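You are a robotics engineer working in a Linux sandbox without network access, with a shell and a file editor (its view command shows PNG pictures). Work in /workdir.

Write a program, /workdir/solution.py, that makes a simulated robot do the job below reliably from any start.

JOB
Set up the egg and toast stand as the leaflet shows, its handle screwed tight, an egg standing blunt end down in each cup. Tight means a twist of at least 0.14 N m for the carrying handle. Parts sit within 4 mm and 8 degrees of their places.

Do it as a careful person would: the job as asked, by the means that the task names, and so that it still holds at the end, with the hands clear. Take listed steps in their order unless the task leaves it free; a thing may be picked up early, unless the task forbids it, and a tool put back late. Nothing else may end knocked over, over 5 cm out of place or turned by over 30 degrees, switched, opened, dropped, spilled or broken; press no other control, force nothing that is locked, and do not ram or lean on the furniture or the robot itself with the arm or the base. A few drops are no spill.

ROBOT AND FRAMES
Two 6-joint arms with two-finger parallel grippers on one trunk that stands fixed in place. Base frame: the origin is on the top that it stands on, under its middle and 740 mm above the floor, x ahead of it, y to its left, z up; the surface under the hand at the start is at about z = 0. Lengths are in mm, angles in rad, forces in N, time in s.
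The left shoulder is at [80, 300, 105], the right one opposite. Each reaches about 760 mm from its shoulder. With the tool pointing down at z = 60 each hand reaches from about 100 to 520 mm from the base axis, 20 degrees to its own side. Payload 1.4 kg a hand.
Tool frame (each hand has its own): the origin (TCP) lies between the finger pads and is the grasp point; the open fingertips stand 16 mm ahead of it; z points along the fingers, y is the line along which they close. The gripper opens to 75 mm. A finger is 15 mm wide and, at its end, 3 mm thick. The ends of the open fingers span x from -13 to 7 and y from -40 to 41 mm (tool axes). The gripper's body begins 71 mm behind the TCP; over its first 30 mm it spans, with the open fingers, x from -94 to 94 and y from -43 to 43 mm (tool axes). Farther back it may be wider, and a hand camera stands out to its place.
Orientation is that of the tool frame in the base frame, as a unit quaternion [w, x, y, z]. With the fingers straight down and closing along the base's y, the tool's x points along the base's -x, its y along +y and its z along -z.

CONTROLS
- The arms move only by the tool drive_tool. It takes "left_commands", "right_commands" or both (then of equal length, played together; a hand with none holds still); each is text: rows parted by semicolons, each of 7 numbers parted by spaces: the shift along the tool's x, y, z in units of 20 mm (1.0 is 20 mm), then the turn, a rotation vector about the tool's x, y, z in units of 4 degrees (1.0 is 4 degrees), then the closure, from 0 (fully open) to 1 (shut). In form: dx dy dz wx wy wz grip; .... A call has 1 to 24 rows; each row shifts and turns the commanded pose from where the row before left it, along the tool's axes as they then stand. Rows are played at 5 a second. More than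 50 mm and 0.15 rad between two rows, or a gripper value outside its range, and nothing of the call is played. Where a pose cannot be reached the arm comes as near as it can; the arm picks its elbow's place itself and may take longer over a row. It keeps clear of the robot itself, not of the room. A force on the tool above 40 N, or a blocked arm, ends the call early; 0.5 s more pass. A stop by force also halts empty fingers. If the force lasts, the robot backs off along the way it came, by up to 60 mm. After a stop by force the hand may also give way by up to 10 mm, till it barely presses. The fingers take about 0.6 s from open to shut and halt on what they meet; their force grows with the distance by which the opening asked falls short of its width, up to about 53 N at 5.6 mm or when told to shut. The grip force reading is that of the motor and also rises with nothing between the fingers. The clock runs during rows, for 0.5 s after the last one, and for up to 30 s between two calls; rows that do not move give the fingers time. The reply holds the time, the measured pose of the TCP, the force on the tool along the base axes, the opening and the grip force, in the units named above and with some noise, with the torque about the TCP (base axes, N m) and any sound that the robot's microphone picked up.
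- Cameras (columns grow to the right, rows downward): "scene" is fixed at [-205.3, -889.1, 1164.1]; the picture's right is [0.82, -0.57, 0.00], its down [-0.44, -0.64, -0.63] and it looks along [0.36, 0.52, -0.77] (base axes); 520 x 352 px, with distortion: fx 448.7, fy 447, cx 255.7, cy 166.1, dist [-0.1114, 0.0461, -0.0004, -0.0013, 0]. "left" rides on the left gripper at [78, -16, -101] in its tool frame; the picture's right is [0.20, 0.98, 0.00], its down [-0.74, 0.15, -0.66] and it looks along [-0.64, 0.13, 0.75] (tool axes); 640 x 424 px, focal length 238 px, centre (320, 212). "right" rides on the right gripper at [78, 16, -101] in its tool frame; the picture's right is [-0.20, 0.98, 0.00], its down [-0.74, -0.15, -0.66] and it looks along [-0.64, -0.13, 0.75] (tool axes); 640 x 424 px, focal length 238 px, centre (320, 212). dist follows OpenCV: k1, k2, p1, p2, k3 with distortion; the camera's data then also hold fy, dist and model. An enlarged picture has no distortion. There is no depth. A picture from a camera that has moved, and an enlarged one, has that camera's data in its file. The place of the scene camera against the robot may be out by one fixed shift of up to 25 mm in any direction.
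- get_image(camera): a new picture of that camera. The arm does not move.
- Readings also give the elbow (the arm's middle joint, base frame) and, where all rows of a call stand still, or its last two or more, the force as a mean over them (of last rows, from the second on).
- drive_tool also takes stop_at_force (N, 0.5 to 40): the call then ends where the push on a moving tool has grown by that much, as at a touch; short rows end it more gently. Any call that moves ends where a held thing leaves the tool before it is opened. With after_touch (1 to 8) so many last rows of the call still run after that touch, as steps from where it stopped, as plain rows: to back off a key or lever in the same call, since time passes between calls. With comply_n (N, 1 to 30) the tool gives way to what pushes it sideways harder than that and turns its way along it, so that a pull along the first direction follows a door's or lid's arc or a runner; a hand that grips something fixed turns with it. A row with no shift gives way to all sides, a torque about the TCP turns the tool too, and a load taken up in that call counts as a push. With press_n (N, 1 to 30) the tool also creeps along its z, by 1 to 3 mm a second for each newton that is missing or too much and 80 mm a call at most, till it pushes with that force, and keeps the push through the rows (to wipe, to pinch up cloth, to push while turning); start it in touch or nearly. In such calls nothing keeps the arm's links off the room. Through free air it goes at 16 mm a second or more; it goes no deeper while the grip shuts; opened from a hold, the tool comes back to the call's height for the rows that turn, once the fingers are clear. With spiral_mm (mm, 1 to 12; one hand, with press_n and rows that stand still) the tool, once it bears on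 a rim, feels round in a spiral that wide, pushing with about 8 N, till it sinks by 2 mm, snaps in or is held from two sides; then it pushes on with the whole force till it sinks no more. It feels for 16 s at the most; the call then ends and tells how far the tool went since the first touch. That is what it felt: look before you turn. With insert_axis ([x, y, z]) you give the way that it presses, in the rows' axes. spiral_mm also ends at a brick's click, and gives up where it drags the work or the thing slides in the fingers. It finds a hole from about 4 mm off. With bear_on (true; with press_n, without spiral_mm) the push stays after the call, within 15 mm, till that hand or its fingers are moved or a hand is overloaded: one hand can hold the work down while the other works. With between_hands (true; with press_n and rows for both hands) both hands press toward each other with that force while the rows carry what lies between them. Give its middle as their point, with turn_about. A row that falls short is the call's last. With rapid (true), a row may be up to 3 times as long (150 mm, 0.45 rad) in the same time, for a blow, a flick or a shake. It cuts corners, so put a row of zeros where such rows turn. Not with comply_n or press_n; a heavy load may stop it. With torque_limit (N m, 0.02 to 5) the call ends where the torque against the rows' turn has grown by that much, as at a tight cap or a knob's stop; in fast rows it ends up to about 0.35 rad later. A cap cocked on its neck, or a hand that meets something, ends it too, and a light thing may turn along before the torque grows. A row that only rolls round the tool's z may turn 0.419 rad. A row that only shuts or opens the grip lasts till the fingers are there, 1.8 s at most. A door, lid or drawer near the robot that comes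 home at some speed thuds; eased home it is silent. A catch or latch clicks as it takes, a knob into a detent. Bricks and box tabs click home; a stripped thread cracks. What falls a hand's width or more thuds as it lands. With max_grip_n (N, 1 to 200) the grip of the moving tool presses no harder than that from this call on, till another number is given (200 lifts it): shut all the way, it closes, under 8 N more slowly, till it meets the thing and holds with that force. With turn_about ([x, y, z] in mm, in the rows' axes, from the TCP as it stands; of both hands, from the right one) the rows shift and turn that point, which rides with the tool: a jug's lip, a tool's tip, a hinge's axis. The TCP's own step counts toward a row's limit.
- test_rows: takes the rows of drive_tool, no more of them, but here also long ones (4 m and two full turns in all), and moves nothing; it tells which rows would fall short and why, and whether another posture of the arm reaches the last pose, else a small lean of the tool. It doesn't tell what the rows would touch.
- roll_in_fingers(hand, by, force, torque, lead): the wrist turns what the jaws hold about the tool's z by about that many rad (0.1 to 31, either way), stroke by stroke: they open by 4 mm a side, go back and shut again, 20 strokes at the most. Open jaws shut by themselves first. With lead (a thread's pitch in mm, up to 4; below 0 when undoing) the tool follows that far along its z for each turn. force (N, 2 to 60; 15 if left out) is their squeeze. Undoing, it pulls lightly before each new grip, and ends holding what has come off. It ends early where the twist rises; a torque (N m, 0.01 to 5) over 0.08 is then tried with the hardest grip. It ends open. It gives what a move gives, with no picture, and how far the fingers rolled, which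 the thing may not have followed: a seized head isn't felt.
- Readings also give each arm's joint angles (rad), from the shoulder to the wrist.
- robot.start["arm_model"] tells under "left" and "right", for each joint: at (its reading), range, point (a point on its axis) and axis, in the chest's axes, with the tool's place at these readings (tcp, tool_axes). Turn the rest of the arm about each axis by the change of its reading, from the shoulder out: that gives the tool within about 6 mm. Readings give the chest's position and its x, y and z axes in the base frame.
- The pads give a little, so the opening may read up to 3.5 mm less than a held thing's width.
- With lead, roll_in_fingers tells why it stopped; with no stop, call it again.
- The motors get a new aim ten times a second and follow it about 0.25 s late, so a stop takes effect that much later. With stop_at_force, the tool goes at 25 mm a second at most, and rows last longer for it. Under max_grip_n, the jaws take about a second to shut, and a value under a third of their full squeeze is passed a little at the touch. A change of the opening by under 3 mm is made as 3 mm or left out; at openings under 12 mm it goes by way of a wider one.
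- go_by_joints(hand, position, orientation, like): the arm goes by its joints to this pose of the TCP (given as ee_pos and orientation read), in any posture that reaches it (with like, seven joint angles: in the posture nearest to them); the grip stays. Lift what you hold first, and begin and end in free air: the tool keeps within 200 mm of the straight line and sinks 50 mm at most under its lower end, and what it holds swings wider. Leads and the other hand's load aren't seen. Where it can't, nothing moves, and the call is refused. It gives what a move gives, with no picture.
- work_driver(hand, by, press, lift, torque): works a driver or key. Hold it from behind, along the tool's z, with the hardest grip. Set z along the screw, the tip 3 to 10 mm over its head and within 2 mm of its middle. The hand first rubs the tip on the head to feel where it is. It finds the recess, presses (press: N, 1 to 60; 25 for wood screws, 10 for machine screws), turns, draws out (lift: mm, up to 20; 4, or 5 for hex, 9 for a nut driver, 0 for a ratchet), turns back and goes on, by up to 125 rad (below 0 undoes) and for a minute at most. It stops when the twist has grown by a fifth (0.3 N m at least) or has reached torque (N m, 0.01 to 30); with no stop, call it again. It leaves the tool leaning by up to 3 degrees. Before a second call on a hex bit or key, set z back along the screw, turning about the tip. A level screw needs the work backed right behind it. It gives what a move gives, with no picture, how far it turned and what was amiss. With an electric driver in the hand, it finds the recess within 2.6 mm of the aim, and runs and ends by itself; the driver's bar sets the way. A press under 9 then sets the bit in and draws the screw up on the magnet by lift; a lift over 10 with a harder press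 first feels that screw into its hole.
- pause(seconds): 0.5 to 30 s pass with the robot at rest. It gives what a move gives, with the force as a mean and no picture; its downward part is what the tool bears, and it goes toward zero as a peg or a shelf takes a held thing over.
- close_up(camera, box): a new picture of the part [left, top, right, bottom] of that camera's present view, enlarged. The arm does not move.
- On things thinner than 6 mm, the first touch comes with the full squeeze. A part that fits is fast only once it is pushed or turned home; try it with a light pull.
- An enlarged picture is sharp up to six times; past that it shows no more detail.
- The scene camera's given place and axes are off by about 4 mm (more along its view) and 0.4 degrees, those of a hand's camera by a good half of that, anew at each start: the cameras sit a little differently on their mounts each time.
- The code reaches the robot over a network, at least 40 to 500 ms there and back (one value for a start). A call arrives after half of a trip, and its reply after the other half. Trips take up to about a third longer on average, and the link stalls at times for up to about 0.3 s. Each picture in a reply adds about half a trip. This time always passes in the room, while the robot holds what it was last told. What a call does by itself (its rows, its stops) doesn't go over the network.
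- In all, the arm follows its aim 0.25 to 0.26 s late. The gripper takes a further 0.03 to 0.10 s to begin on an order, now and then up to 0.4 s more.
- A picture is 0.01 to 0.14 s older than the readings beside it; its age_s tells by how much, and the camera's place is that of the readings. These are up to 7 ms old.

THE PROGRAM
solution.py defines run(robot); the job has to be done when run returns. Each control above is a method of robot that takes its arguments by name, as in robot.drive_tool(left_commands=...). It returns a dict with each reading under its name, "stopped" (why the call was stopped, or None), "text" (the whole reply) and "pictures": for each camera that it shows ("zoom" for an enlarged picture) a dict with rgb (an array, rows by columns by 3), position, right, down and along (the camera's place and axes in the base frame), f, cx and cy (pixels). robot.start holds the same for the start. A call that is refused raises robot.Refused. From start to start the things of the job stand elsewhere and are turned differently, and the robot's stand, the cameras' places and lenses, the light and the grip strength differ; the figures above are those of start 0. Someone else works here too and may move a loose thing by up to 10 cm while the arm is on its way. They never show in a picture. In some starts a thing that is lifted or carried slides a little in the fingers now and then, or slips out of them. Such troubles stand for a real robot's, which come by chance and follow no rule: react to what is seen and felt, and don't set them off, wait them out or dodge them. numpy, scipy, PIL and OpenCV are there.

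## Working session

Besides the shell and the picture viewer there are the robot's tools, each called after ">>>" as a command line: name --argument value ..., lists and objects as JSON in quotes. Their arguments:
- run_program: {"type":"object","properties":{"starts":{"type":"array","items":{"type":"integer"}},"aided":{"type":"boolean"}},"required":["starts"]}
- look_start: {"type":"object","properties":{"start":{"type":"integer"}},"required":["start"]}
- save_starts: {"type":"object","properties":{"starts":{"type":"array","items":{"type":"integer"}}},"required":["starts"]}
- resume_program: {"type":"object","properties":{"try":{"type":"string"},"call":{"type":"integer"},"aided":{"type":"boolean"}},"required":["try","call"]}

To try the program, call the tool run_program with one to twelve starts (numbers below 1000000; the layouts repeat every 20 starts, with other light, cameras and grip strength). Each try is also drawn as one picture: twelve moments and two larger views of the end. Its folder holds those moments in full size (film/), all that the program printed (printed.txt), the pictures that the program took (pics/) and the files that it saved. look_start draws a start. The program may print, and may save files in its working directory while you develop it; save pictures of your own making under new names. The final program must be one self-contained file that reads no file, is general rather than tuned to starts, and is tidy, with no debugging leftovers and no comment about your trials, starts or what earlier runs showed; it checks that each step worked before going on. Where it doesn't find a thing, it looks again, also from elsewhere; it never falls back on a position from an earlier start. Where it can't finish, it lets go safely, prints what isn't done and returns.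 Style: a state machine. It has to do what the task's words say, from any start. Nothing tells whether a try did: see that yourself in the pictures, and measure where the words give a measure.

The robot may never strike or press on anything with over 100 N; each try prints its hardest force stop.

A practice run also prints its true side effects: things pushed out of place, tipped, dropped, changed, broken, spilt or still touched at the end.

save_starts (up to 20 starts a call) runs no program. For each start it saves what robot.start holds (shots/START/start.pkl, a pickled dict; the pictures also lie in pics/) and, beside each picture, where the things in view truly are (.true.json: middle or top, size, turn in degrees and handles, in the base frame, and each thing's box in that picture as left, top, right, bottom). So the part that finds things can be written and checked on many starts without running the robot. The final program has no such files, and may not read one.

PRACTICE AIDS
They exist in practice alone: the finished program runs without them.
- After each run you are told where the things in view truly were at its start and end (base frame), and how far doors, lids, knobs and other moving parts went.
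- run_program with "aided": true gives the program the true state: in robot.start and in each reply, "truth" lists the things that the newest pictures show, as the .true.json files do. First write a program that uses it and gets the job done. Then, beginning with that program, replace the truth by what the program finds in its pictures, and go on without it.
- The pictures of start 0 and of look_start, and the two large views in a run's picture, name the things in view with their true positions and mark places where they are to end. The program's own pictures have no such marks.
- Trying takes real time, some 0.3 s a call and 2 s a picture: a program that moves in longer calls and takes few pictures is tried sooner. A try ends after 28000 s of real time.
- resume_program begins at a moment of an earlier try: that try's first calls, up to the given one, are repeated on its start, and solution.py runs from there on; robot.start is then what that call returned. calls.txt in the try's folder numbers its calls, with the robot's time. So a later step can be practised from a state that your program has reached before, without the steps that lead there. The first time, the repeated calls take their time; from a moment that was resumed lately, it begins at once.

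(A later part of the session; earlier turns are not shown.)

```bash
cd /workdir && ls runs | tail -8 && wc -l src/* && cat src/6_motion.py
```

```text
020_start24
020_start26
020_start53
021_start27
021_start29
021_start42
021_start46
   162 src/1_geometry.py
   205 src/2_shapes.py
   250 src/3_vision.py
    96 src/4_calibration.py
   355 src/5_world.py
   220 src/6_motion.py
   248 src/7_eyes.py
   331 src/8_hands.py
   389 src/9_job.py
  2256 total
# ---------------------------------------------------------------- motion

PARKED = np.array([0.0, -0.35, 1.5, 1.4, 0.0, 0.0])
DRAWN_BACK = np.array([0.0, -0.8, 1.3, 1.45, 0.0, 0.0])
DETOURS = [(0, 0), (35, 0), (75, 0), (125, 0), (60, 80), (130, 130), (190, 40)]   # upward, and toward the arm's foot
MARGIN, CRUISE = 18.0, 80.0


def displaced(hand, q, offset):
    """Joint angles that move the TCP by an offset; the tool tilts outward, or else comes nearer, where it must."""
    T = shift(offset) @ forward(hand, q)
    outward = np.array([math.cos(q[0]), math.sin(q[0]), 0])
    pulls, tilts = grid(np.arange(0, 200, 25), np.arange(0, 0.7, 0.02))
    options = backward(hand, shift(np.outer(-pulls, outward)) @ turned_about(T, T[:3, 3], np.cross(outward, Z), tilts))
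    options = options[(joint_room(options) > min(0.02, joint_room(q) - 0.01)) & (abs(options[:, 0] - q[0]) < 0.6)]
    return options[0] if len(options) else q


def lifted(hand, q, rise, pull=0.0):
    return displaced(hand, q, [-pull * math.cos(q[0]), -pull * math.sin(q[0]), rise])


def paced(hand, path, strides):
    """Joint angles along a dense path, about a stride of the tool apart."""
    tools = forward(hand, path)
    steps = untwist(inverse(tools[:-1]) @ tools[1:])
    run = np.r_[0, np.cumsum(np.maximum(length(steps[:, :3]), 320 * length(steps[:, 3:])) / strides + 1e-9)]
    at = np.linspace(0, run[-1], math.ceil(run[-1]) + 1)
    return np.stack([np.interp(at, run, angles) for angles in path.T], 1)


class Router:
    """Finds an arm's way round obstacles, with a margin that may shrink only toward the way's two ends."""

    def __init__(self, obstacles, gap, load):
        self.obstacles, self.hand, self.gap, self.load = obstacles, obstacles.hand, gap, load

    def through(self, *corners):
        return paced(self.hand, np.vstack([np.linspace(a, b, 16) for a, b in zip(corners, corners[1:])]), 10)

    def clearance(self, path):
        return self.obstacles.clearance(path, self.gap, self.load)

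    def best(self, paths):
        """The first of some paths that keeps its margin, or else the least cramped one."""
        rated = []
        for path in paths:
            clear, gained = self.clearance(path), 2.0 * np.arange(len(path)) - 2
            if (clear >= np.minimum(MARGIN, np.minimum(clear[0] + gained, clear[-1] + gained[::-1]))).all():
                return path
            rated.append((np.exp(-clear / 2).sum(), path))
        return min(rated, key=lambda item: item[0])[1]

    def detours(self, q, far):
        """Places over an end of a way; on a far way only those high enough to pass over small things that were moved."""
        places = np.array([lifted(self.hand, q, *detour) for detour in DETOURS])
        under = balls(FINGERTIP * Z, 0) if self.load is None else self.load
        heights = placed(forward(self.hand, places), under)[..., 2].min(1)
        return places[heights >= min(CRUISE, heights.max())] if far else places

    def arch(self, start, goal):
        far = length((forward(self.hand, start) - forward(self.hand, goal))[:2, 3]) > 60
        outs, ins = self.detours(start, far), self.detours(goal, far)
        return self.best(sorted([self.through(start, a, b, goal) for a in outs for b in ins], key=len))

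    def way_out(self, q):
        """The roomiest short path out of a tight place."""
        offsets = np.vstack([ring(20, 40, 8), ring(45, 25, 8), ring(35, 75, 8), [40 * Z, 80 * Z]])
        paths = [np.linspace(q, displaced(self.hand, q, offset), 8) for offset in offsets]
        return min(paths, key=lambda path: np.exp(-self.clearance(path) / 6) @ [0, 1, 1, 1, 1, 1, 1, 4])

    def ways(self, start, goal):
        yield self.arch(start, goal)
        out, back = self.way_out(start), self.way_out(goal)[::-1]
        for head, tail in (([start], back), (out, [goal]), (out, back)):
            yield self.through(*head, *self.arch(head[-1], tail[0]), *tail)

    def route(self, start, goal):
        """The joint angles for each row of a move, which is slower at its ends and in tight places."""
        path = self.best(self.ways(start, goal))
        clear, ramp = self.clearance(path), 10 + 9 * np.arange(len(path) - 1)
        if clear.min() < 6: log("tight route", self.hand, clear[0], clear.min(), clear[-1])  # DEV
        if clear.min() < min(5, clear[0], max(clear[-1], -3)) - 3:
            raise NoWay(f"the {self.hand} arm has no free way")
        room = 1.3 * ndimage.minimum_filter1d(clear, 3)[1:]
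        return paced(self.hand, path, np.clip(np.min([room, ramp, ramp[::-1]], axis=0), 8, 38))[1:]


class Motion:
    """Moves arms and fingers. Poses are true ones, as far as the calibration knows."""

    def __init__(self, robot, world):
        self.robot, self.world, self.calibration = robot, world, world.calibration

    def take_in(self, reply):
        for hand, arm in self.world.arms.items():
            before = arm.q
            arm.read(reply)
            self.calibration.moved(hand, abs(arm.q - before))

    def relax(self, hand):
        """Tells the arm to be where it is, which also makes its command known again."""
        arm = self.world.arms[hand]
        arm.told = np.clip(arm.q + arm.lag[:, 0], JOINT_MIN, JOINT_MAX)
        T = forward(hand, arm.told)
        x, y, z, w = Rotation.from_matrix(T[:3, :3]).as_quat().tolist()
        try:
            self.take_in(self.robot.go_by_joints(hand=hand, position=T[:3, 3].tolist(), orientation=[w, x, y, z]))
        except self.robot.Refused:
            log("relax refused")  # DEV
            arm.lag_cov[:, 0, 0] += 0.02 ** 2

    def drive(self, hand, commands, **options):
        """Plays joint commands as rows of the tool."""
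        arm, rows = self.world.arms[hand], []
        commands = np.clip(commands, JOINT_MIN + 0.002, JOINT_MAX - 0.002)
        for before, q in zip([arm.told, *commands], commands):
            step = untwist(inverse(forward(hand, before)) @ forward(hand, q))
            count = 1 + int(max(length(step[:3]) / 48, length(step[3:]) / 0.145))
            tools = forward(hand, np.linspace(before, q, count + 1))
            rows.extend(untwist(inverse(tools[:-1]) @ tools[1:]) / np.repeat([20, 4 * DEG], 3))
        arm.told = commands[-1]
        for chunk in np.array_split(rows, math.ceil(len(rows) / 24)):
            text = ";".join(" ".join(f"{value:.5f}" for value in [*row, arm.closure]) for row in chunk)
            reply = self.robot.drive_tool(**{f"{hand}_commands": text}, **options)
            self.take_in(reply)
            if reply["stopped"] or any("out of reach" in key for key in reply):
                self.relax(hand)
                raise Setback(f"the {hand} arm was stopped: {reply['stopped'] or 'out of reach'}")

    def follow(self, hand, path, free=True):
        """Takes the joints along a path; a move in free air also shows how much they lag."""
        arm = self.world.arms[hand]
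        if joint_room(np.asarray(path)).min() < -0.035:
            raise Setback(f"the {hand} arm does not reach")
        before, (commands, sense) = arm.q, arm.commands(path)
        self.drive(hand, commands)
        if free:
            arm.learn_lag(sense, arm.q - before)

    def travel(self, hand, goal, gap=None):
        """Goes round obstacles to a set of joint angles, and brings empty fingers to a gap on the way."""
        arm, part = self.world.arms[hand], self.world.held(hand)
        if joint_room(goal) < -0.03:
            raise Setback(f"the {hand} arm does not reach")
        if gap is not None:
            arm.closure = 1 - gap / FULL_GAP
        elif abs(goal - arm.q).max() < (0.005 if part else 0.04):
            return
        self.make_way(hand, goal)
        load = placed(part.pose, part.kind.shape.bulk) if part else None
        self.follow(hand, Router(Obstacles(self.world, hand), max(arm.gap, gap or 0), load).route(arm.q, goal))

    def parking(self, hand, others):
        """Where an arm can wait while the other one takes up some joint angles."""
        swept = np.concatenate(arm_bulk(OTHER[hand], others), -2).reshape(-1, 4)
        return PARKED if gaps(swept, np.vstack(arm_bulk(hand, PARKED))) > MARGIN else DRAWN_BACK

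    def make_way(self, hand, goal):
        """Draws the other arm farther back if it is parked too near an arm's way."""
        other = self.world.arms[OTHER[hand]]
        way = np.linspace(lifted(hand, self.world.arms[hand].q, 50), lifted(hand, goal, 50), 8)
        if abs(other.q - PARKED).max() < 0.1 and self.parking(other.hand, np.vstack([way, goal])) is DRAWN_BACK:
            self.follow(other.hand, paced(other.hand, np.linspace(other.q, DRAWN_BACK, 16), 25)[1:])

    def line(self, hand, start, poses, stride):
        tools = []
        for a, b in zip([start, *poses], poses):
            step = untwist(inverse(a) @ b)
            count = max(1, math.ceil(max(length(step[:3]), 160 * length(step[3:])) / stride))
            tools.extend(a @ twist(np.outer(np.arange(1, count + 1) / count, step)))
        return self.calibration.joints(hand, np.array(tools))

    def slide(self, hand, *poses, stride=10.0, free=True):
        """Moves the tool along straight lines through poses."""
        self.follow(hand, self.line(hand, self.world.frame(hand), poses, stride), free)

    def rise(self, hand, height, stride=10.0, free=True):
        goal = self.calibration.tool(hand, lifted(hand, self.world.arms[hand].q, height))
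        self.slide(hand, goal, stride=stride, free=free)

    def settle(self, hand, pose, tolerance, free=True):
        for _ in range(3):
            if length(self.world.frame(hand)[:3, 3] - pose[:3, 3]) <= tolerance:
                return
            self.slide(hand, pose, stride=4, free=free)

    def ease(self, hand):
        """Takes the push off whatever the tool touches."""
        arm = self.world.arms[hand]
        self.drive(hand, [arm.q + arm.lag[:, 0]])

    def open(self, hand, gap):
        arm = self.world.arms[hand]
        arm.closure = 1 - min(gap, FULL_GAP) / FULL_GAP
        self.drive(hand, [arm.told] * 2)

    def close(self, hand, squeeze, rows=4):
        arm = self.world.arms[hand]
        arm.closure = 1.0
        self.drive(hand, [arm.q + arm.lag[:, 0]] * rows, max_grip_n=squeeze)

    def visit(self, hand, goals):
        """Goes to the first of some goals to which there is a free way. Tells whether there was one."""
        for goal in goals[:4]:
            try:
                self.travel(hand, goal)
                return True
            except NoWay:
                continue
        return False

    def is_parked(self, hand):
        return min(abs(self.world.arms[hand].q - q).max() for q in (PARKED, DRAWN_BACK)) < 0.1

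    def park(self, hand):
        if not self.is_parked(hand):
            self.travel(hand, self.parking(hand, self.world.arms[OTHER[hand]].q))
```

```bash
cd /workdir && cat src/9_job.py
```

```text
# ---------------------------------------------------------------- searching

LOOSE = {"handle": "rack", "egg": "tray", "cup": "tray", "salt pot": "tray"}
TRAY_AREAS = {"rack": (120, 500, -150, 330), "tray": (120, 500, -750, -300)}


class Search:
    """Looks for landmarks and parts, and from elsewhere if they do not show."""

    def __init__(self, world, motion, eyes, hands):
        self.world, self.motion, self.eyes, self.hands = world, motion, eyes, hands

    def view_from(self, hand, target, distance, side=Z, roll=None, around=None):
        self.motion.park(OTHER[hand])
        self.motion.visit(hand, self.eyes.viewpoints(hand, target, distance, side, roll, count=4))
        return self.view(hand, around)

    def view(self, camera, around=None):
        view = self.eyes.look(camera, around)
        self.eyes.orient(view)
        return view

    def trays(self):
        world, eyes = self.world, self.eyes
        for yaw in (None, 0.0, -0.7, 0.6):
            if yaw is not None:
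                self.motion.travel("left", np.r_[min(yaw, 0.0), PARKED[1:]])
                self.motion.travel("right", np.r_[yaw, PARKED[1:]])
            view = eyes.first["scene"] if yaw is None else eyes.look("scene")
            for name in sorted(TRAY_AREAS.keys() - world.landmarks):
                eyes.find_landmark(view, name, TRAY_AREAS[name], np.arange(-24, 25, 3) * DEG)
            if world.landmarks >= TRAY_AREAS.keys():
                return
        raise Setback("the trays are not to be seen")

    def base(self):
        """Finds the base and which way it faces, and gives the views that were taken for it."""
        world, eyes = self.world, self.eyes
        between = (world.frame("rack")[:3, 3] + world.frame("tray")[:3, 3]) / 2
        faced, views = False, []
        for roll, aside in ((1.3, 0), (0, 0), (-1.3, 0), (0.6, -70), (-0.6, 70), (1.3, -120)):
            target = world.frame("base")[:3, 3] if "base" in world.landmarks else between + aside * X
            view = self.view_from("right", target, 300, Z, roll)
            if "base" in world.landmarks or eyes.find_landmark(view, "base", square(between, 180), np.arange(0, 360, 3) * DEG):
                faced = faced or eyes.face_base(view)
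                views.append(view)
            if faced and len(views) >= 3:
                return views
        world.landmarks.discard("base")
        raise Setback("the base is not to be seen")

    def follow_landmarks(self):
        """Sees whether the base and the trays are where they were, and follows one that was moved."""
        view = self.eyes.look("scene")
        for name, seen in self.eyes.orient(view).items():
            if seen is False:
                self.eyes.follow_landmark(view, name)
        for hand in SIDE:
            if self.world.held(hand):
                view = self.eyes.look(hand)
                if self.eyes.sight(view, "base") is False:
                    self.eyes.follow_landmark(view, "base")

    def harvest(self, view):
        """Forgets the loose parts that a view shows to be gone, and notes the missing ones that stand in it."""
        world = self.world
        for part in [part for part in world.parts if part.frame == "table" and world.surveyed]:
            if self.eyes.share(view, part) > 0.85 and self.hands.spot(view, part, 5) is False:
                world.forget(part)
        for name, home in LOOSE.items():
            kind = KINDS[name]
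            if world.missing(kind):
                fits = self.eyes.find_standing(view, kind, square(world.frame(home)[:3, 3], 380))
                world.parts += [Part(kind, "table", fit.pose) for fit in fits[:world.missing(kind)]]

    def standing_parts(self, kinds, places):
        """Looks over the trays for the parts that stand loose, and then from above some places."""
        world = self.world
        for home in sorted({LOOSE[kind.name] for kind in kinds}):
            self.harvest(self.view("scene", apply(world.frame(home), box((-300, 190), (-200, 200), (0, 100)))))
        for place in places:
            if any(world.missing(kind) for kind in kinds):
                self.harvest(self.view_from("left" if place[1] > 0 else "right", place, 300))

    def lost_part(self, kind, place):
        """Looks from several sides for a part that stands in a seat, stands loose or has fallen near a place."""
        world, hand = self.world, "left" if place[1] > 0 else "right"
        across, around = unit(np.cross(Z, place - ARM_FOOT[hand])), place + box((-150, 150), (-150, 150), (0, 70))
        views = [self.view_from(hand, place, 270, Z + 0.35 * side * across) for side in (1, -1)]
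        self.motion.park(hand)
        views.append(self.view("scene", around))
        for seat in world.free_seats(kind):
            part = Part(kind, seat.frame, seat.pose)
            if seat.frame != "table" and world.missing(kind) and self.eyes.refit(
                    part, views, self.hands.looseness(part) + spread([1, 1, 3], 0.01), support=0.68):
                world.add(kind, world.pose(part))
        while world.missing(kind) and (fit := self.eyes.find_fallen(views, kind, square(place, 150))):
            log("FALLEN", kind.name, apply(fit.pose, kind.shape.middle), tilt_of(fit.pose) / DEG, bearing(fit.pose[:3, 2]) / DEG, fit.supports, fit=(fit, views))  # DEV
            world.add(kind, fit.pose)
        for view in views:
            self.harvest(view)

    def places(self, kind):
        """Where to look for a part, the likeliest places first."""
        world = self.world
        first = world.last_seen.get(kind.name, world.frame(LOOSE.get(kind.name, "rack"))[:3, 3] - 60 * X)
        others = [world.frame(name)[:3, 3] * [1, 1, 0] + step for name, steps in (
            ("tray", [(50, 0, 0), (-110, 0, 0), (-280, -50, 0), (-60, -170, 0)]),
            ("base", [(40, 0, 0), (-150, 90, 0)]), ("rack", [(40, 0, 0), (-140, 0, 0)])) for step in steps]
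        return [first] + sorted((place for place in others if length(place - first) > 60), key=lambda p: length(p - first))


# ---------------------------------------------------------------- the job

MOST_TRIES, MOST_SEARCHES, MOST_SETBACKS, MOST_INSPECTIONS = 9, 10, 30, 3
EASY = 6.5      # a plan that costs less is not worth a way by a second seat


class Job:
    """The state machine. Each state is a method that returns the next one."""

    def __init__(self, robot):
        self.robot, self.world = robot, World(robot.start)
        self.motion, self.eyes = Motion(robot, self.world), Eyes(robot, self.world)
        self.hands = Hands(self.world, self.motion, self.eyes)
        self.search = Search(self.world, self.motion, self.eyes, self.hands)
        self.wanted = self.plan = None      # the seat to be filled next, and the move that is under way for it
        self.twists, self.tight, self.searches = [], False, dict.fromkeys(KINDS, 0)
        self.setbacks = self.placings = self.inspections = 0

    def run(self):
        state = self.wake
        state = dev_begin(self) or state  # DEV
        while state:
            log("==", state.__name__)  # DEV
            dev_state(self, state)  # DEV
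            try:
                state = state()
            except (Setback, self.robot.Refused) as setback:
                print(f"Setback: {setback}")
                log("SETBACK", setback)  # DEV
                self.setbacks += 1
                endings = {self.give_up: self.finish, self.finish: self.report}
                state = endings.get(state, self.recover if self.setbacks < MOST_SETBACKS else self.give_up)

    # ---- planning and judging

    def open_seats(self):
        return [seat for seat in self.world.seats if not seat.done and seat.tries < MOST_TRIES and self.world.can_take(seat)]

    def lost_kinds(self):
        return [kind for name, kind in KINDS.items() if self.world.missing(kind) and self.searches[name] < MOST_SEARCHES]

    def stages(self, kind, parts):
        """Seats in which a part can be left to be grasped anew, each with an extra cost."""
        for seat in self.world.free_seats(kind):
            if seat.frame == "rack" and kind.name == "spoon":
                yield from ((3, replace(seat, pose=seat.pose @ turn(Z, yaw))) for yaw in np.arange(4) * math.pi / 4)
            else:
                yield 0 if seat.frame == "base" else 3, seat
        for hand in SIDE:
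            for spot in self.world.free_spots(hand, parts):
                if kind.name in ("handle", "salt pot", "cup"):
                    yield 3, Seat(kind, "table", shift(spot))
                if kind.name != "egg" or parts[0].is_fallen():
                    foot_outward = bearing(spot - ARM_FOOT[hand]) - math.pi / 2
                    yield 15, Seat(kind, "table", standing(*spot, foot_outward) @ resting(kind.shape, X, kind.falls[0]))

    def cheapest_way(self, seat, parts, stages, stops, bound=np.inf):
        """The cost and the first move of the best way to a seat with at most so many stops on stages."""
        direct = self.hands.best_plan(parts, seat)
        best = (direct.cost, direct) if direct and direct.cost < bound else (bound, None)
        for extra, stage in stages if stops else []:
            if extra + EASY < best[0] and (first := self.hands.best_plan(parts, stage)):
                later = [item for item in stages if item[1] is not stage and tilt_of(item[1].pose) < 0.3]
                staged, spent = Part(seat.kind, stage.frame, stage.pose), extra + first.cost
                cost, onward = self.cheapest_way(seat, [staged], later, stops - 1, best[0] - spent)
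                best = (spent + cost, first) if onward else best
        return best

    def next_move(self, seat, parts):
        """The best plan that brings one of some parts to a seat, or else to where it can be grasped anew; or None."""
        stages = [item for item in self.stages(seat.kind, parts) if item[1] is not seat]
        return next(filter(None, (self.cheapest_way(seat, parts, stages, stops)[1] for stops in (1, 2, 3))), None)

    def sits_right(self, seat):
        error = inverse(seat.pose) @ seat.part.pose
        turned = abs(wrap(yaw_of(error), math.pi)) if seat.kind.turns < ROUND else 0.0
        log("SEATED", seat.kind.name, True, error[:3, 3], tilt_of(error) / DEG, turned / DEG)  # DEV
        if seat.kind.name == "handle":
            return self.tight and error[2, 3] < 1.5 and tilt_of(error) < 4 * DEG
        return length(error[:2, 3]) < 3.5 and error[2, 3] < 4 and max(tilt_of(error), turned) < 7 * DEG

    # ---- states

    def wake(self):
        for hand in SIDE:
            self.motion.relax(hand)
        return self.survey

    def survey(self):
        """Finds the trays, the base and the parts. Seeing the base from several sides also calibrates both arms."""
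        world, search = self.world, self.search
        search.trays()
        for seat in world.holders:
            seat.part = Part(seat.kind, seat.frame, seat.pose)
        world.parts = [seat.part for seat in world.holders]
        for view in search.base()[::-1]:
            search.harvest(view)
        for roll in (-1.2, 0.3):
            search.harvest(search.view_from("left", world.frame("base")[:3, 3], 280, Z + 0.7 * Y, roll))
        self.motion.park("left")
        for kind in (KINDS[name] for name in LOOSE):
            if world.missing(kind):
                search.standing_parts([kind], search.places(kind)[:5])
        world.holders += [Seat(egg.kind, "table", egg.pose, 4, part=egg) for egg in world.parts if egg.kind.name == "egg"]
        world.surveyed = True
        return self.choose

    def choose(self):
        """Picks the next seat, inner and far ones first, and plans a move toward filling it."""
        world, seats = self.world, self.open_seats()
        if not seats:
            return self.inspect
        if self.lost_kinds():
            return self.look_for_part
        seat = self.wanted = min((seat for seat in seats if seat.kind is seats[0].kind), key=lambda seat: (
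            abs(seat.pose[0, 3]), -length(world.pose(seat)[:3, 3] - ARM_FOOT["right"])))
        seat.tries += 1
        if seat.kind.name == "handle" and seat.part:
            return self.screw
        if seat.part and self.sits_right(seat):
            seat.done = True
            return self.choose
        parts = [part for part in world.parts if part.kind is seat.kind
                 and not any(other.done and other.part is part for other in world.seats)]
        astray = [part for part in parts if part.is_fallen() or world.ground(world.pose(part)[:3, 3]) == BASE_TOP]
        self.plan = self.next_move(seat, [seat.part] if seat.part else astray[:1] or parts) if parts else None
        if not self.plan and astray and len(parts) > 1 and not seat.part:
            self.plan = self.next_move(seat, [part for part in parts if part is not astray[0]])
        if not self.plan:
            log("NO OPTIONS", seat.kind.name)  # DEV
            seat.tries = MOST_TRIES
            return self.choose
        log("PLAN", seat.kind.name, self.plan.hand, self.plan.width, round(180 - tilt_of(self.plan.grasp) / DEG), self.plan.grasp[:3, 3], "to", self.plan.seat.frame, self.plan.seat.pose[:2, 3], round(tilt_of(self.plan.seat.pose) / DEG), self.plan.seat is not seat, self.plan.cost)  # DEV
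        return self.fetch

    def look_for_part(self):
        kind = self.lost_kinds()[0]
        self.searches[kind.name] += 1
        for place in self.search.places(kind):
            self.search.lost_part(kind, place)
            if not self.world.missing(kind):
                return self.choose
        print(f"One {kind.name} is nowhere to be seen.")
        self.searches[kind.name] += MOST_SEARCHES // 2
        return self.choose

    def fetch(self):
        self.motion.park(OTHER[self.plan.hand])
        self.placings = 0
        self.hands.pick(self.plan)
        return self.place

    def place(self):
        hand, part, seat, hands = self.plan.hand, self.plan.part, self.plan.seat, self.hands
        self.placings += 1
        goal = hands.carry(hand, seat)
        if seat.frame == "table":
            hands.set_down(hand, goal)
        else:
            hands.insert(hand, goal)
            hands.push_home(hand, goal)
        hands.release(hand, seat.frame)
        self.world.occupy(part)
        if seat is self.world.seats[0]:
            return self.screw
        hands.withdraw(hand, part)
        return self.check

    def screw(self):
        """Turns the handle down its stud, stroke by stroke, till it is seen to be down and felt to be tight."""
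        hands, part = self.hands, self.wanted.part
        part.width = part.kind.grasps[0].width
        hand = max(SIDE, key=lambda hand: len(hands.stroke(hand, part)))
        stroke = hands.stroke(hand, part)
        if len(stroke) < 5:
            raise Setback("the handle is too far off to be turned")
        self.plan = Plan(0, hand, part, stroke[len(stroke) // 2], part.width, self.wanted)
        at_knob = [h for h in SIDE if length((self.world.frame(h) - self.world.pose(part) @ self.plan.grasp)[:3, 3]) < 15]
        if hand not in at_knob:
            for other in at_knob:
                hands.withdraw(other, part)
            self.motion.park(OTHER[hand])
            hands.reach_for(self.plan)
        for _ in range(300 // len(stroke)):
            hands.wind_back(hand, part, stroke)
            if not hands.examine(part, [hand]):
                self.world.forget(part)
                raise Setback("the handle is not on its stud")
            self.tight = hands.wind_on(hand, part, stroke, self.twists)
            if self.tight:
                self.motion.open(hand, opening(part.width, TAKING_SLACK))
                hands.withdraw(hand, part)
                return self.check
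        raise Setback("the handle does not get tight")

    def check(self):
        """Sees whether the part that was let go stands as it should."""
        part, seat = self.plan.part, self.plan.seat
        if self.hands.examine(part, [*SIDE, "scene"]) is False:
            self.world.forget(part)
            raise Setback(f"the {part.kind.name} is not where it was let go")
        seat.done = seat is self.wanted and seat.part is part and self.sits_right(seat)
        return self.choose

    def recover(self):
        """Gets the hands clear, and finds out what they still hold and what has been moved."""
        world, motion = self.world, self.motion
        if not world.surveyed:
            return self.survey
        working = self.plan.hand if self.plan else "right"
        if self.plan:
            self.plan.part.fumbled_by += (working,)
        for hand in (OTHER[working], working):
            arm, part = world.arms[hand], world.held(hand)
            if part:
                motion.close(hand, part.kind.squeeze, rows=12)
                part.width = arm.gap
                if arm.gap < 2.2:
                    log("LOST", part.kind.name, world.pose(part)[:3, 3])  # DEV
                    world.forget(part)
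            elif arm.closure == 1:
                motion.open(hand, opening(arm.gap, LEAVING_SLACK))
            if hand == working and world.frame(hand)[2, 3] < BASE_TOP + TALLEST + 20:
                motion.rise(hand, 35, stride=5, free=False)
            if not world.held(hand):
                motion.park(hand)
        self.search.follow_landmarks()
        if world.held(working):
            return self.place if self.placings % 2 or not self.placings else self.divert
        return self.choose

    def divert(self):
        """Finds another seat for a held part that would not go into the one that it was meant for."""
        plan = self.plan
        rated = [(extra + self.hands.aim(plan.hand, stage)[0], stage)
                 for extra, stage in self.stages(plan.part.kind, [plan.part]) if stage is not plan.seat]
        cost, plan.seat = min(rated, key=lambda item: item[0], default=(np.inf, plan.seat))
        if np.isfinite(cost) and self.placings < 4:
            return self.place
        self.hands.lay_aside(plan.hand)
        return self.choose

    def inspect(self):
        """Looks at the stand from several sides, and goes back to whatever does not sit right."""
        world = self.world
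        self.inspections += 1
        middle = apply(world.frame("base"), 35 * Z)
        around = apply(world.frame("base"), box((-135, 135), (-90, 90), (0, 100)))
        views = [self.search.view_from(hand, middle, 270, side, around=around)
                 for hand, side in (("left", Z + Y), ("right", Z - 0.7 * X), ("right", Z - 0.9 * Y))]
        self.motion.park("right")
        views.append(self.search.view("scene", around))
        for seat in [seat for seat in world.seats if seat.done]:
            if self.hands.measure(seat.part, views) is False:
                world.forget(seat.part)
            seat.done = seat.done and self.sits_right(seat)
        log("FINAL", "".join("x" if seat.done else "-" for seat in world.seats))  # DEV
        return self.choose if self.open_seats() and self.inspections < MOST_INSPECTIONS else self.finish

    def give_up(self):
        for hand in SIDE:
            if self.world.held(hand):
                self.hands.lay_aside(hand)
        return self.finish

    def finish(self):
        for hand in SIDE:
            self.motion.park(hand)
        return self.report

    def report(self):
        undone = [seat.kind.name for seat in self.world.seats if not seat.done]
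        print("Not done: " + ", ".join(undone) + "." if undone else "The stand is set up.")


def run(robot):
    Job(robot).run()
```

```bash
cd /workdir && cat tools/sum.py | head -40; for s in 42 46; do echo "--- $s"; grep -nE "==|SETBACK|tight route|PLAN" runs/021_start$s/log.txt | cut -c1-170 | awk 'NR<=60' | tail -42; done
```

```text
# compact summary of runs: tools/sum.py 17 [start]
import sys,glob,re
for d in sorted(glob.glob('/workdir/runs/%03d_start%s'%(int(sys.argv[1]),sys.argv[2] if sys.argv[2:] else '*'))):
    print(d.split('/')[-1]); fin=[]; out=[]
    for l in open(d+'/log.txt'):
        p=l.replace('[',' ').replace(']',' ').split()
        if len(p)<3 or not p[0].isdigit():
            out.append('\n  '+l.rstrip()[:150]); continue
        k=p[2]
        if k=='==': state=p[3]
        if k=='!' and 'stopped' not in l and 'stops so far' in l: continue
        if k=='SEATED' and state=='inspect':
            v=list(map(float,p[-5:])); fin.append(((v[0]**2+v[1]**2)**.5,v[2],v[3],v[4])); continue
        if k=='FINAL' and fin: l=l.rstrip()+' worst %.1f %.1f %.0f %.0f'%tuple(map(max,zip(*fin))); fin=[]
        if k=='PLAN':
            p=l.replace('salt pot','salt').split(); out.append(' | %s %s %s%s%s%s'%(p[0],p[3],p[4][0].upper(),'w'*(float(p[5])>60),p[6],'*'*(' True ' in l)))
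            out.append(' ')
        elif k=='lined': out.append('.')
        elif k=='hover': out.append('h')
        elif k=='tap': out.append('T')
        elif k=='watch': out.append('W' if p[3]!='None' else 'w')
        elif k=='stroke': out.append('s'); last=p[-2:]
        elif k=='SEATED':
            v=list(map(float,p[-5:])); out.append(' %s%s %.1f,%.1f,%.0f°'%('(%s)'%','.join(last) if p[3]=='handle' else '','' if p[-6]=='True' else p[-6],(v[0]**2+v[1]**2)**.5,v[2],v[3]))
        elif k in('SETBACK','NO','REFUSED','real','!','Traceback','LOST','FINAL','FALLEN','DROP'): out.append('\n  '+l.rstrip()[:150]+'\n  ')
    t=re.sub(r'\n\s*\n','\n',''.join(out)).rstrip(); print(t if len(t)<2200 else t[:1900]+' ...'+t[-200:])
--- 42
159:173 277s == fetch
163:182 300s == place
189:207 332s == check
195:210 332s == choose
196:210 332s PLAN hoop left 4.20 32 [-12.9 0.0 88.0] to base [-48.0 0.0] 0 False 6.05
197:210 332s == fetch
198:211 336s tight route left 40.00 4.99 4.99
202:217 346s == place
214:231 364s SETBACK the left arm does not reach
215:231 364s == recover
216:231 364s tight route right -23.60 -62.64 13.83
217:231 364s SETBACK the right arm has no free way
218:231 364s == recover
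219:231 364s tight route right -23.60 -62.64 13.83
220:231 364s SETBACK the right arm has no free way
221:231 364s == recover
222:231 364s tight route right -23.60 -62.64 13.83
223:231 364s SETBACK the right arm has no free way
224:231 364s == recover
225:231 364s tight route right -23.60 -62.64 13.83
226:231 364s SETBACK the right arm has no free way
227:231 364s == recover
228:231 364s tight route right -23.60 -62.64 13.83
229:231 364s SETBACK the right arm has no free way
230:231 364s == recover
231:231 364s tight route right -23.60 -62.64 13.83
232:231 364s SETBACK the right arm has no free way
233:231 364s == recover
234:231 364s tight route right -23.60 -62.64 13.83
235:231 364s SETBACK the right arm has no free way
236:231 364s == recover
237:231 364s tight route right -23.60 -62.64 13.83
238:231 364s SETBACK the right arm has no free way
239:231 364s == recover
240:231 364s tight route right -23.60 -62.64 13.83
241:231 364s SETBACK the right arm has no free way
242:231 364s == recover
243:231 364s tight route right -23.60 -62.64 13.83
244:231 364s SETBACK the right arm has no free way
245:231 364s == recover
246:231 364s tight route right -23.60 -62.64 13.83
247:231 364s SETBACK the right arm has no free way
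--- 46
156:176 295s == place
178:199 325s == check
183:201 325s == choose
184:201 325s PLAN hoop left 4.20 24 [-3.3 0.0 89.8] to base [-48.0 0.0] 0 False 4.42
185:201 325s == fetch
186:202 329s tight route left 34.27 4.24 4.24
192:208 338s == place
216:231 364s == check
222:234 364s == choose
223:234 364s PLAN hoop left 4.20 28 [-12.5 0.0 88.3] to base [48.0 0.0] 0 False 9.09
224:234 364s == fetch
230:241 380s == place
248:259 400s == check
253:261 400s == choose
254:261 400s PLAN salt pot right 27.40 0 [0.0 0.0 51.0] to base [0.0 -54.0] 0 False 4.18
255:261 400s == fetch
256:261 400s tight route left 5.92 5.92 40.00
257:263 408s tight route right -21.03 -66.56 16.35
258:263 408s SETBACK the right arm has no free way
259:263 408s == recover
260:263 408s tight route left -19.24 -56.67 40.00
261:263 408s SETBACK the left arm has no free way
262:263 408s == recover
263:263 408s tight route left -19.24 -56.67 40.00
264:263 408s SETBACK the left arm has no free way
265:263 408s == recover
266:263 408s tight route left -19.24 -56.67 40.00
267:263 408s SETBACK the left arm has no free way
268:263 408s == recover
269:263 408s tight route left -19.24 -56.67 40.00
270:263 408s SETBACK the left arm has no free way
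271:263 408s == recover
272:263 408s tight route left -19.24 -56.67 40.00
273:263 408s SETBACK the left arm has no free way
274:263 408s == recover
275:263 408s tight route left -19.24 -56.67 40.00
276:263 408s SETBACK the left arm has no free way
277:263 408s == recover
278:263 408s tight route left -19.24 -56.67 40.00
279:263 408s SETBACK the left arm has no free way
280:263 408s == recover
281:263 408s tight route left -19.24 -56.67 40.00
```

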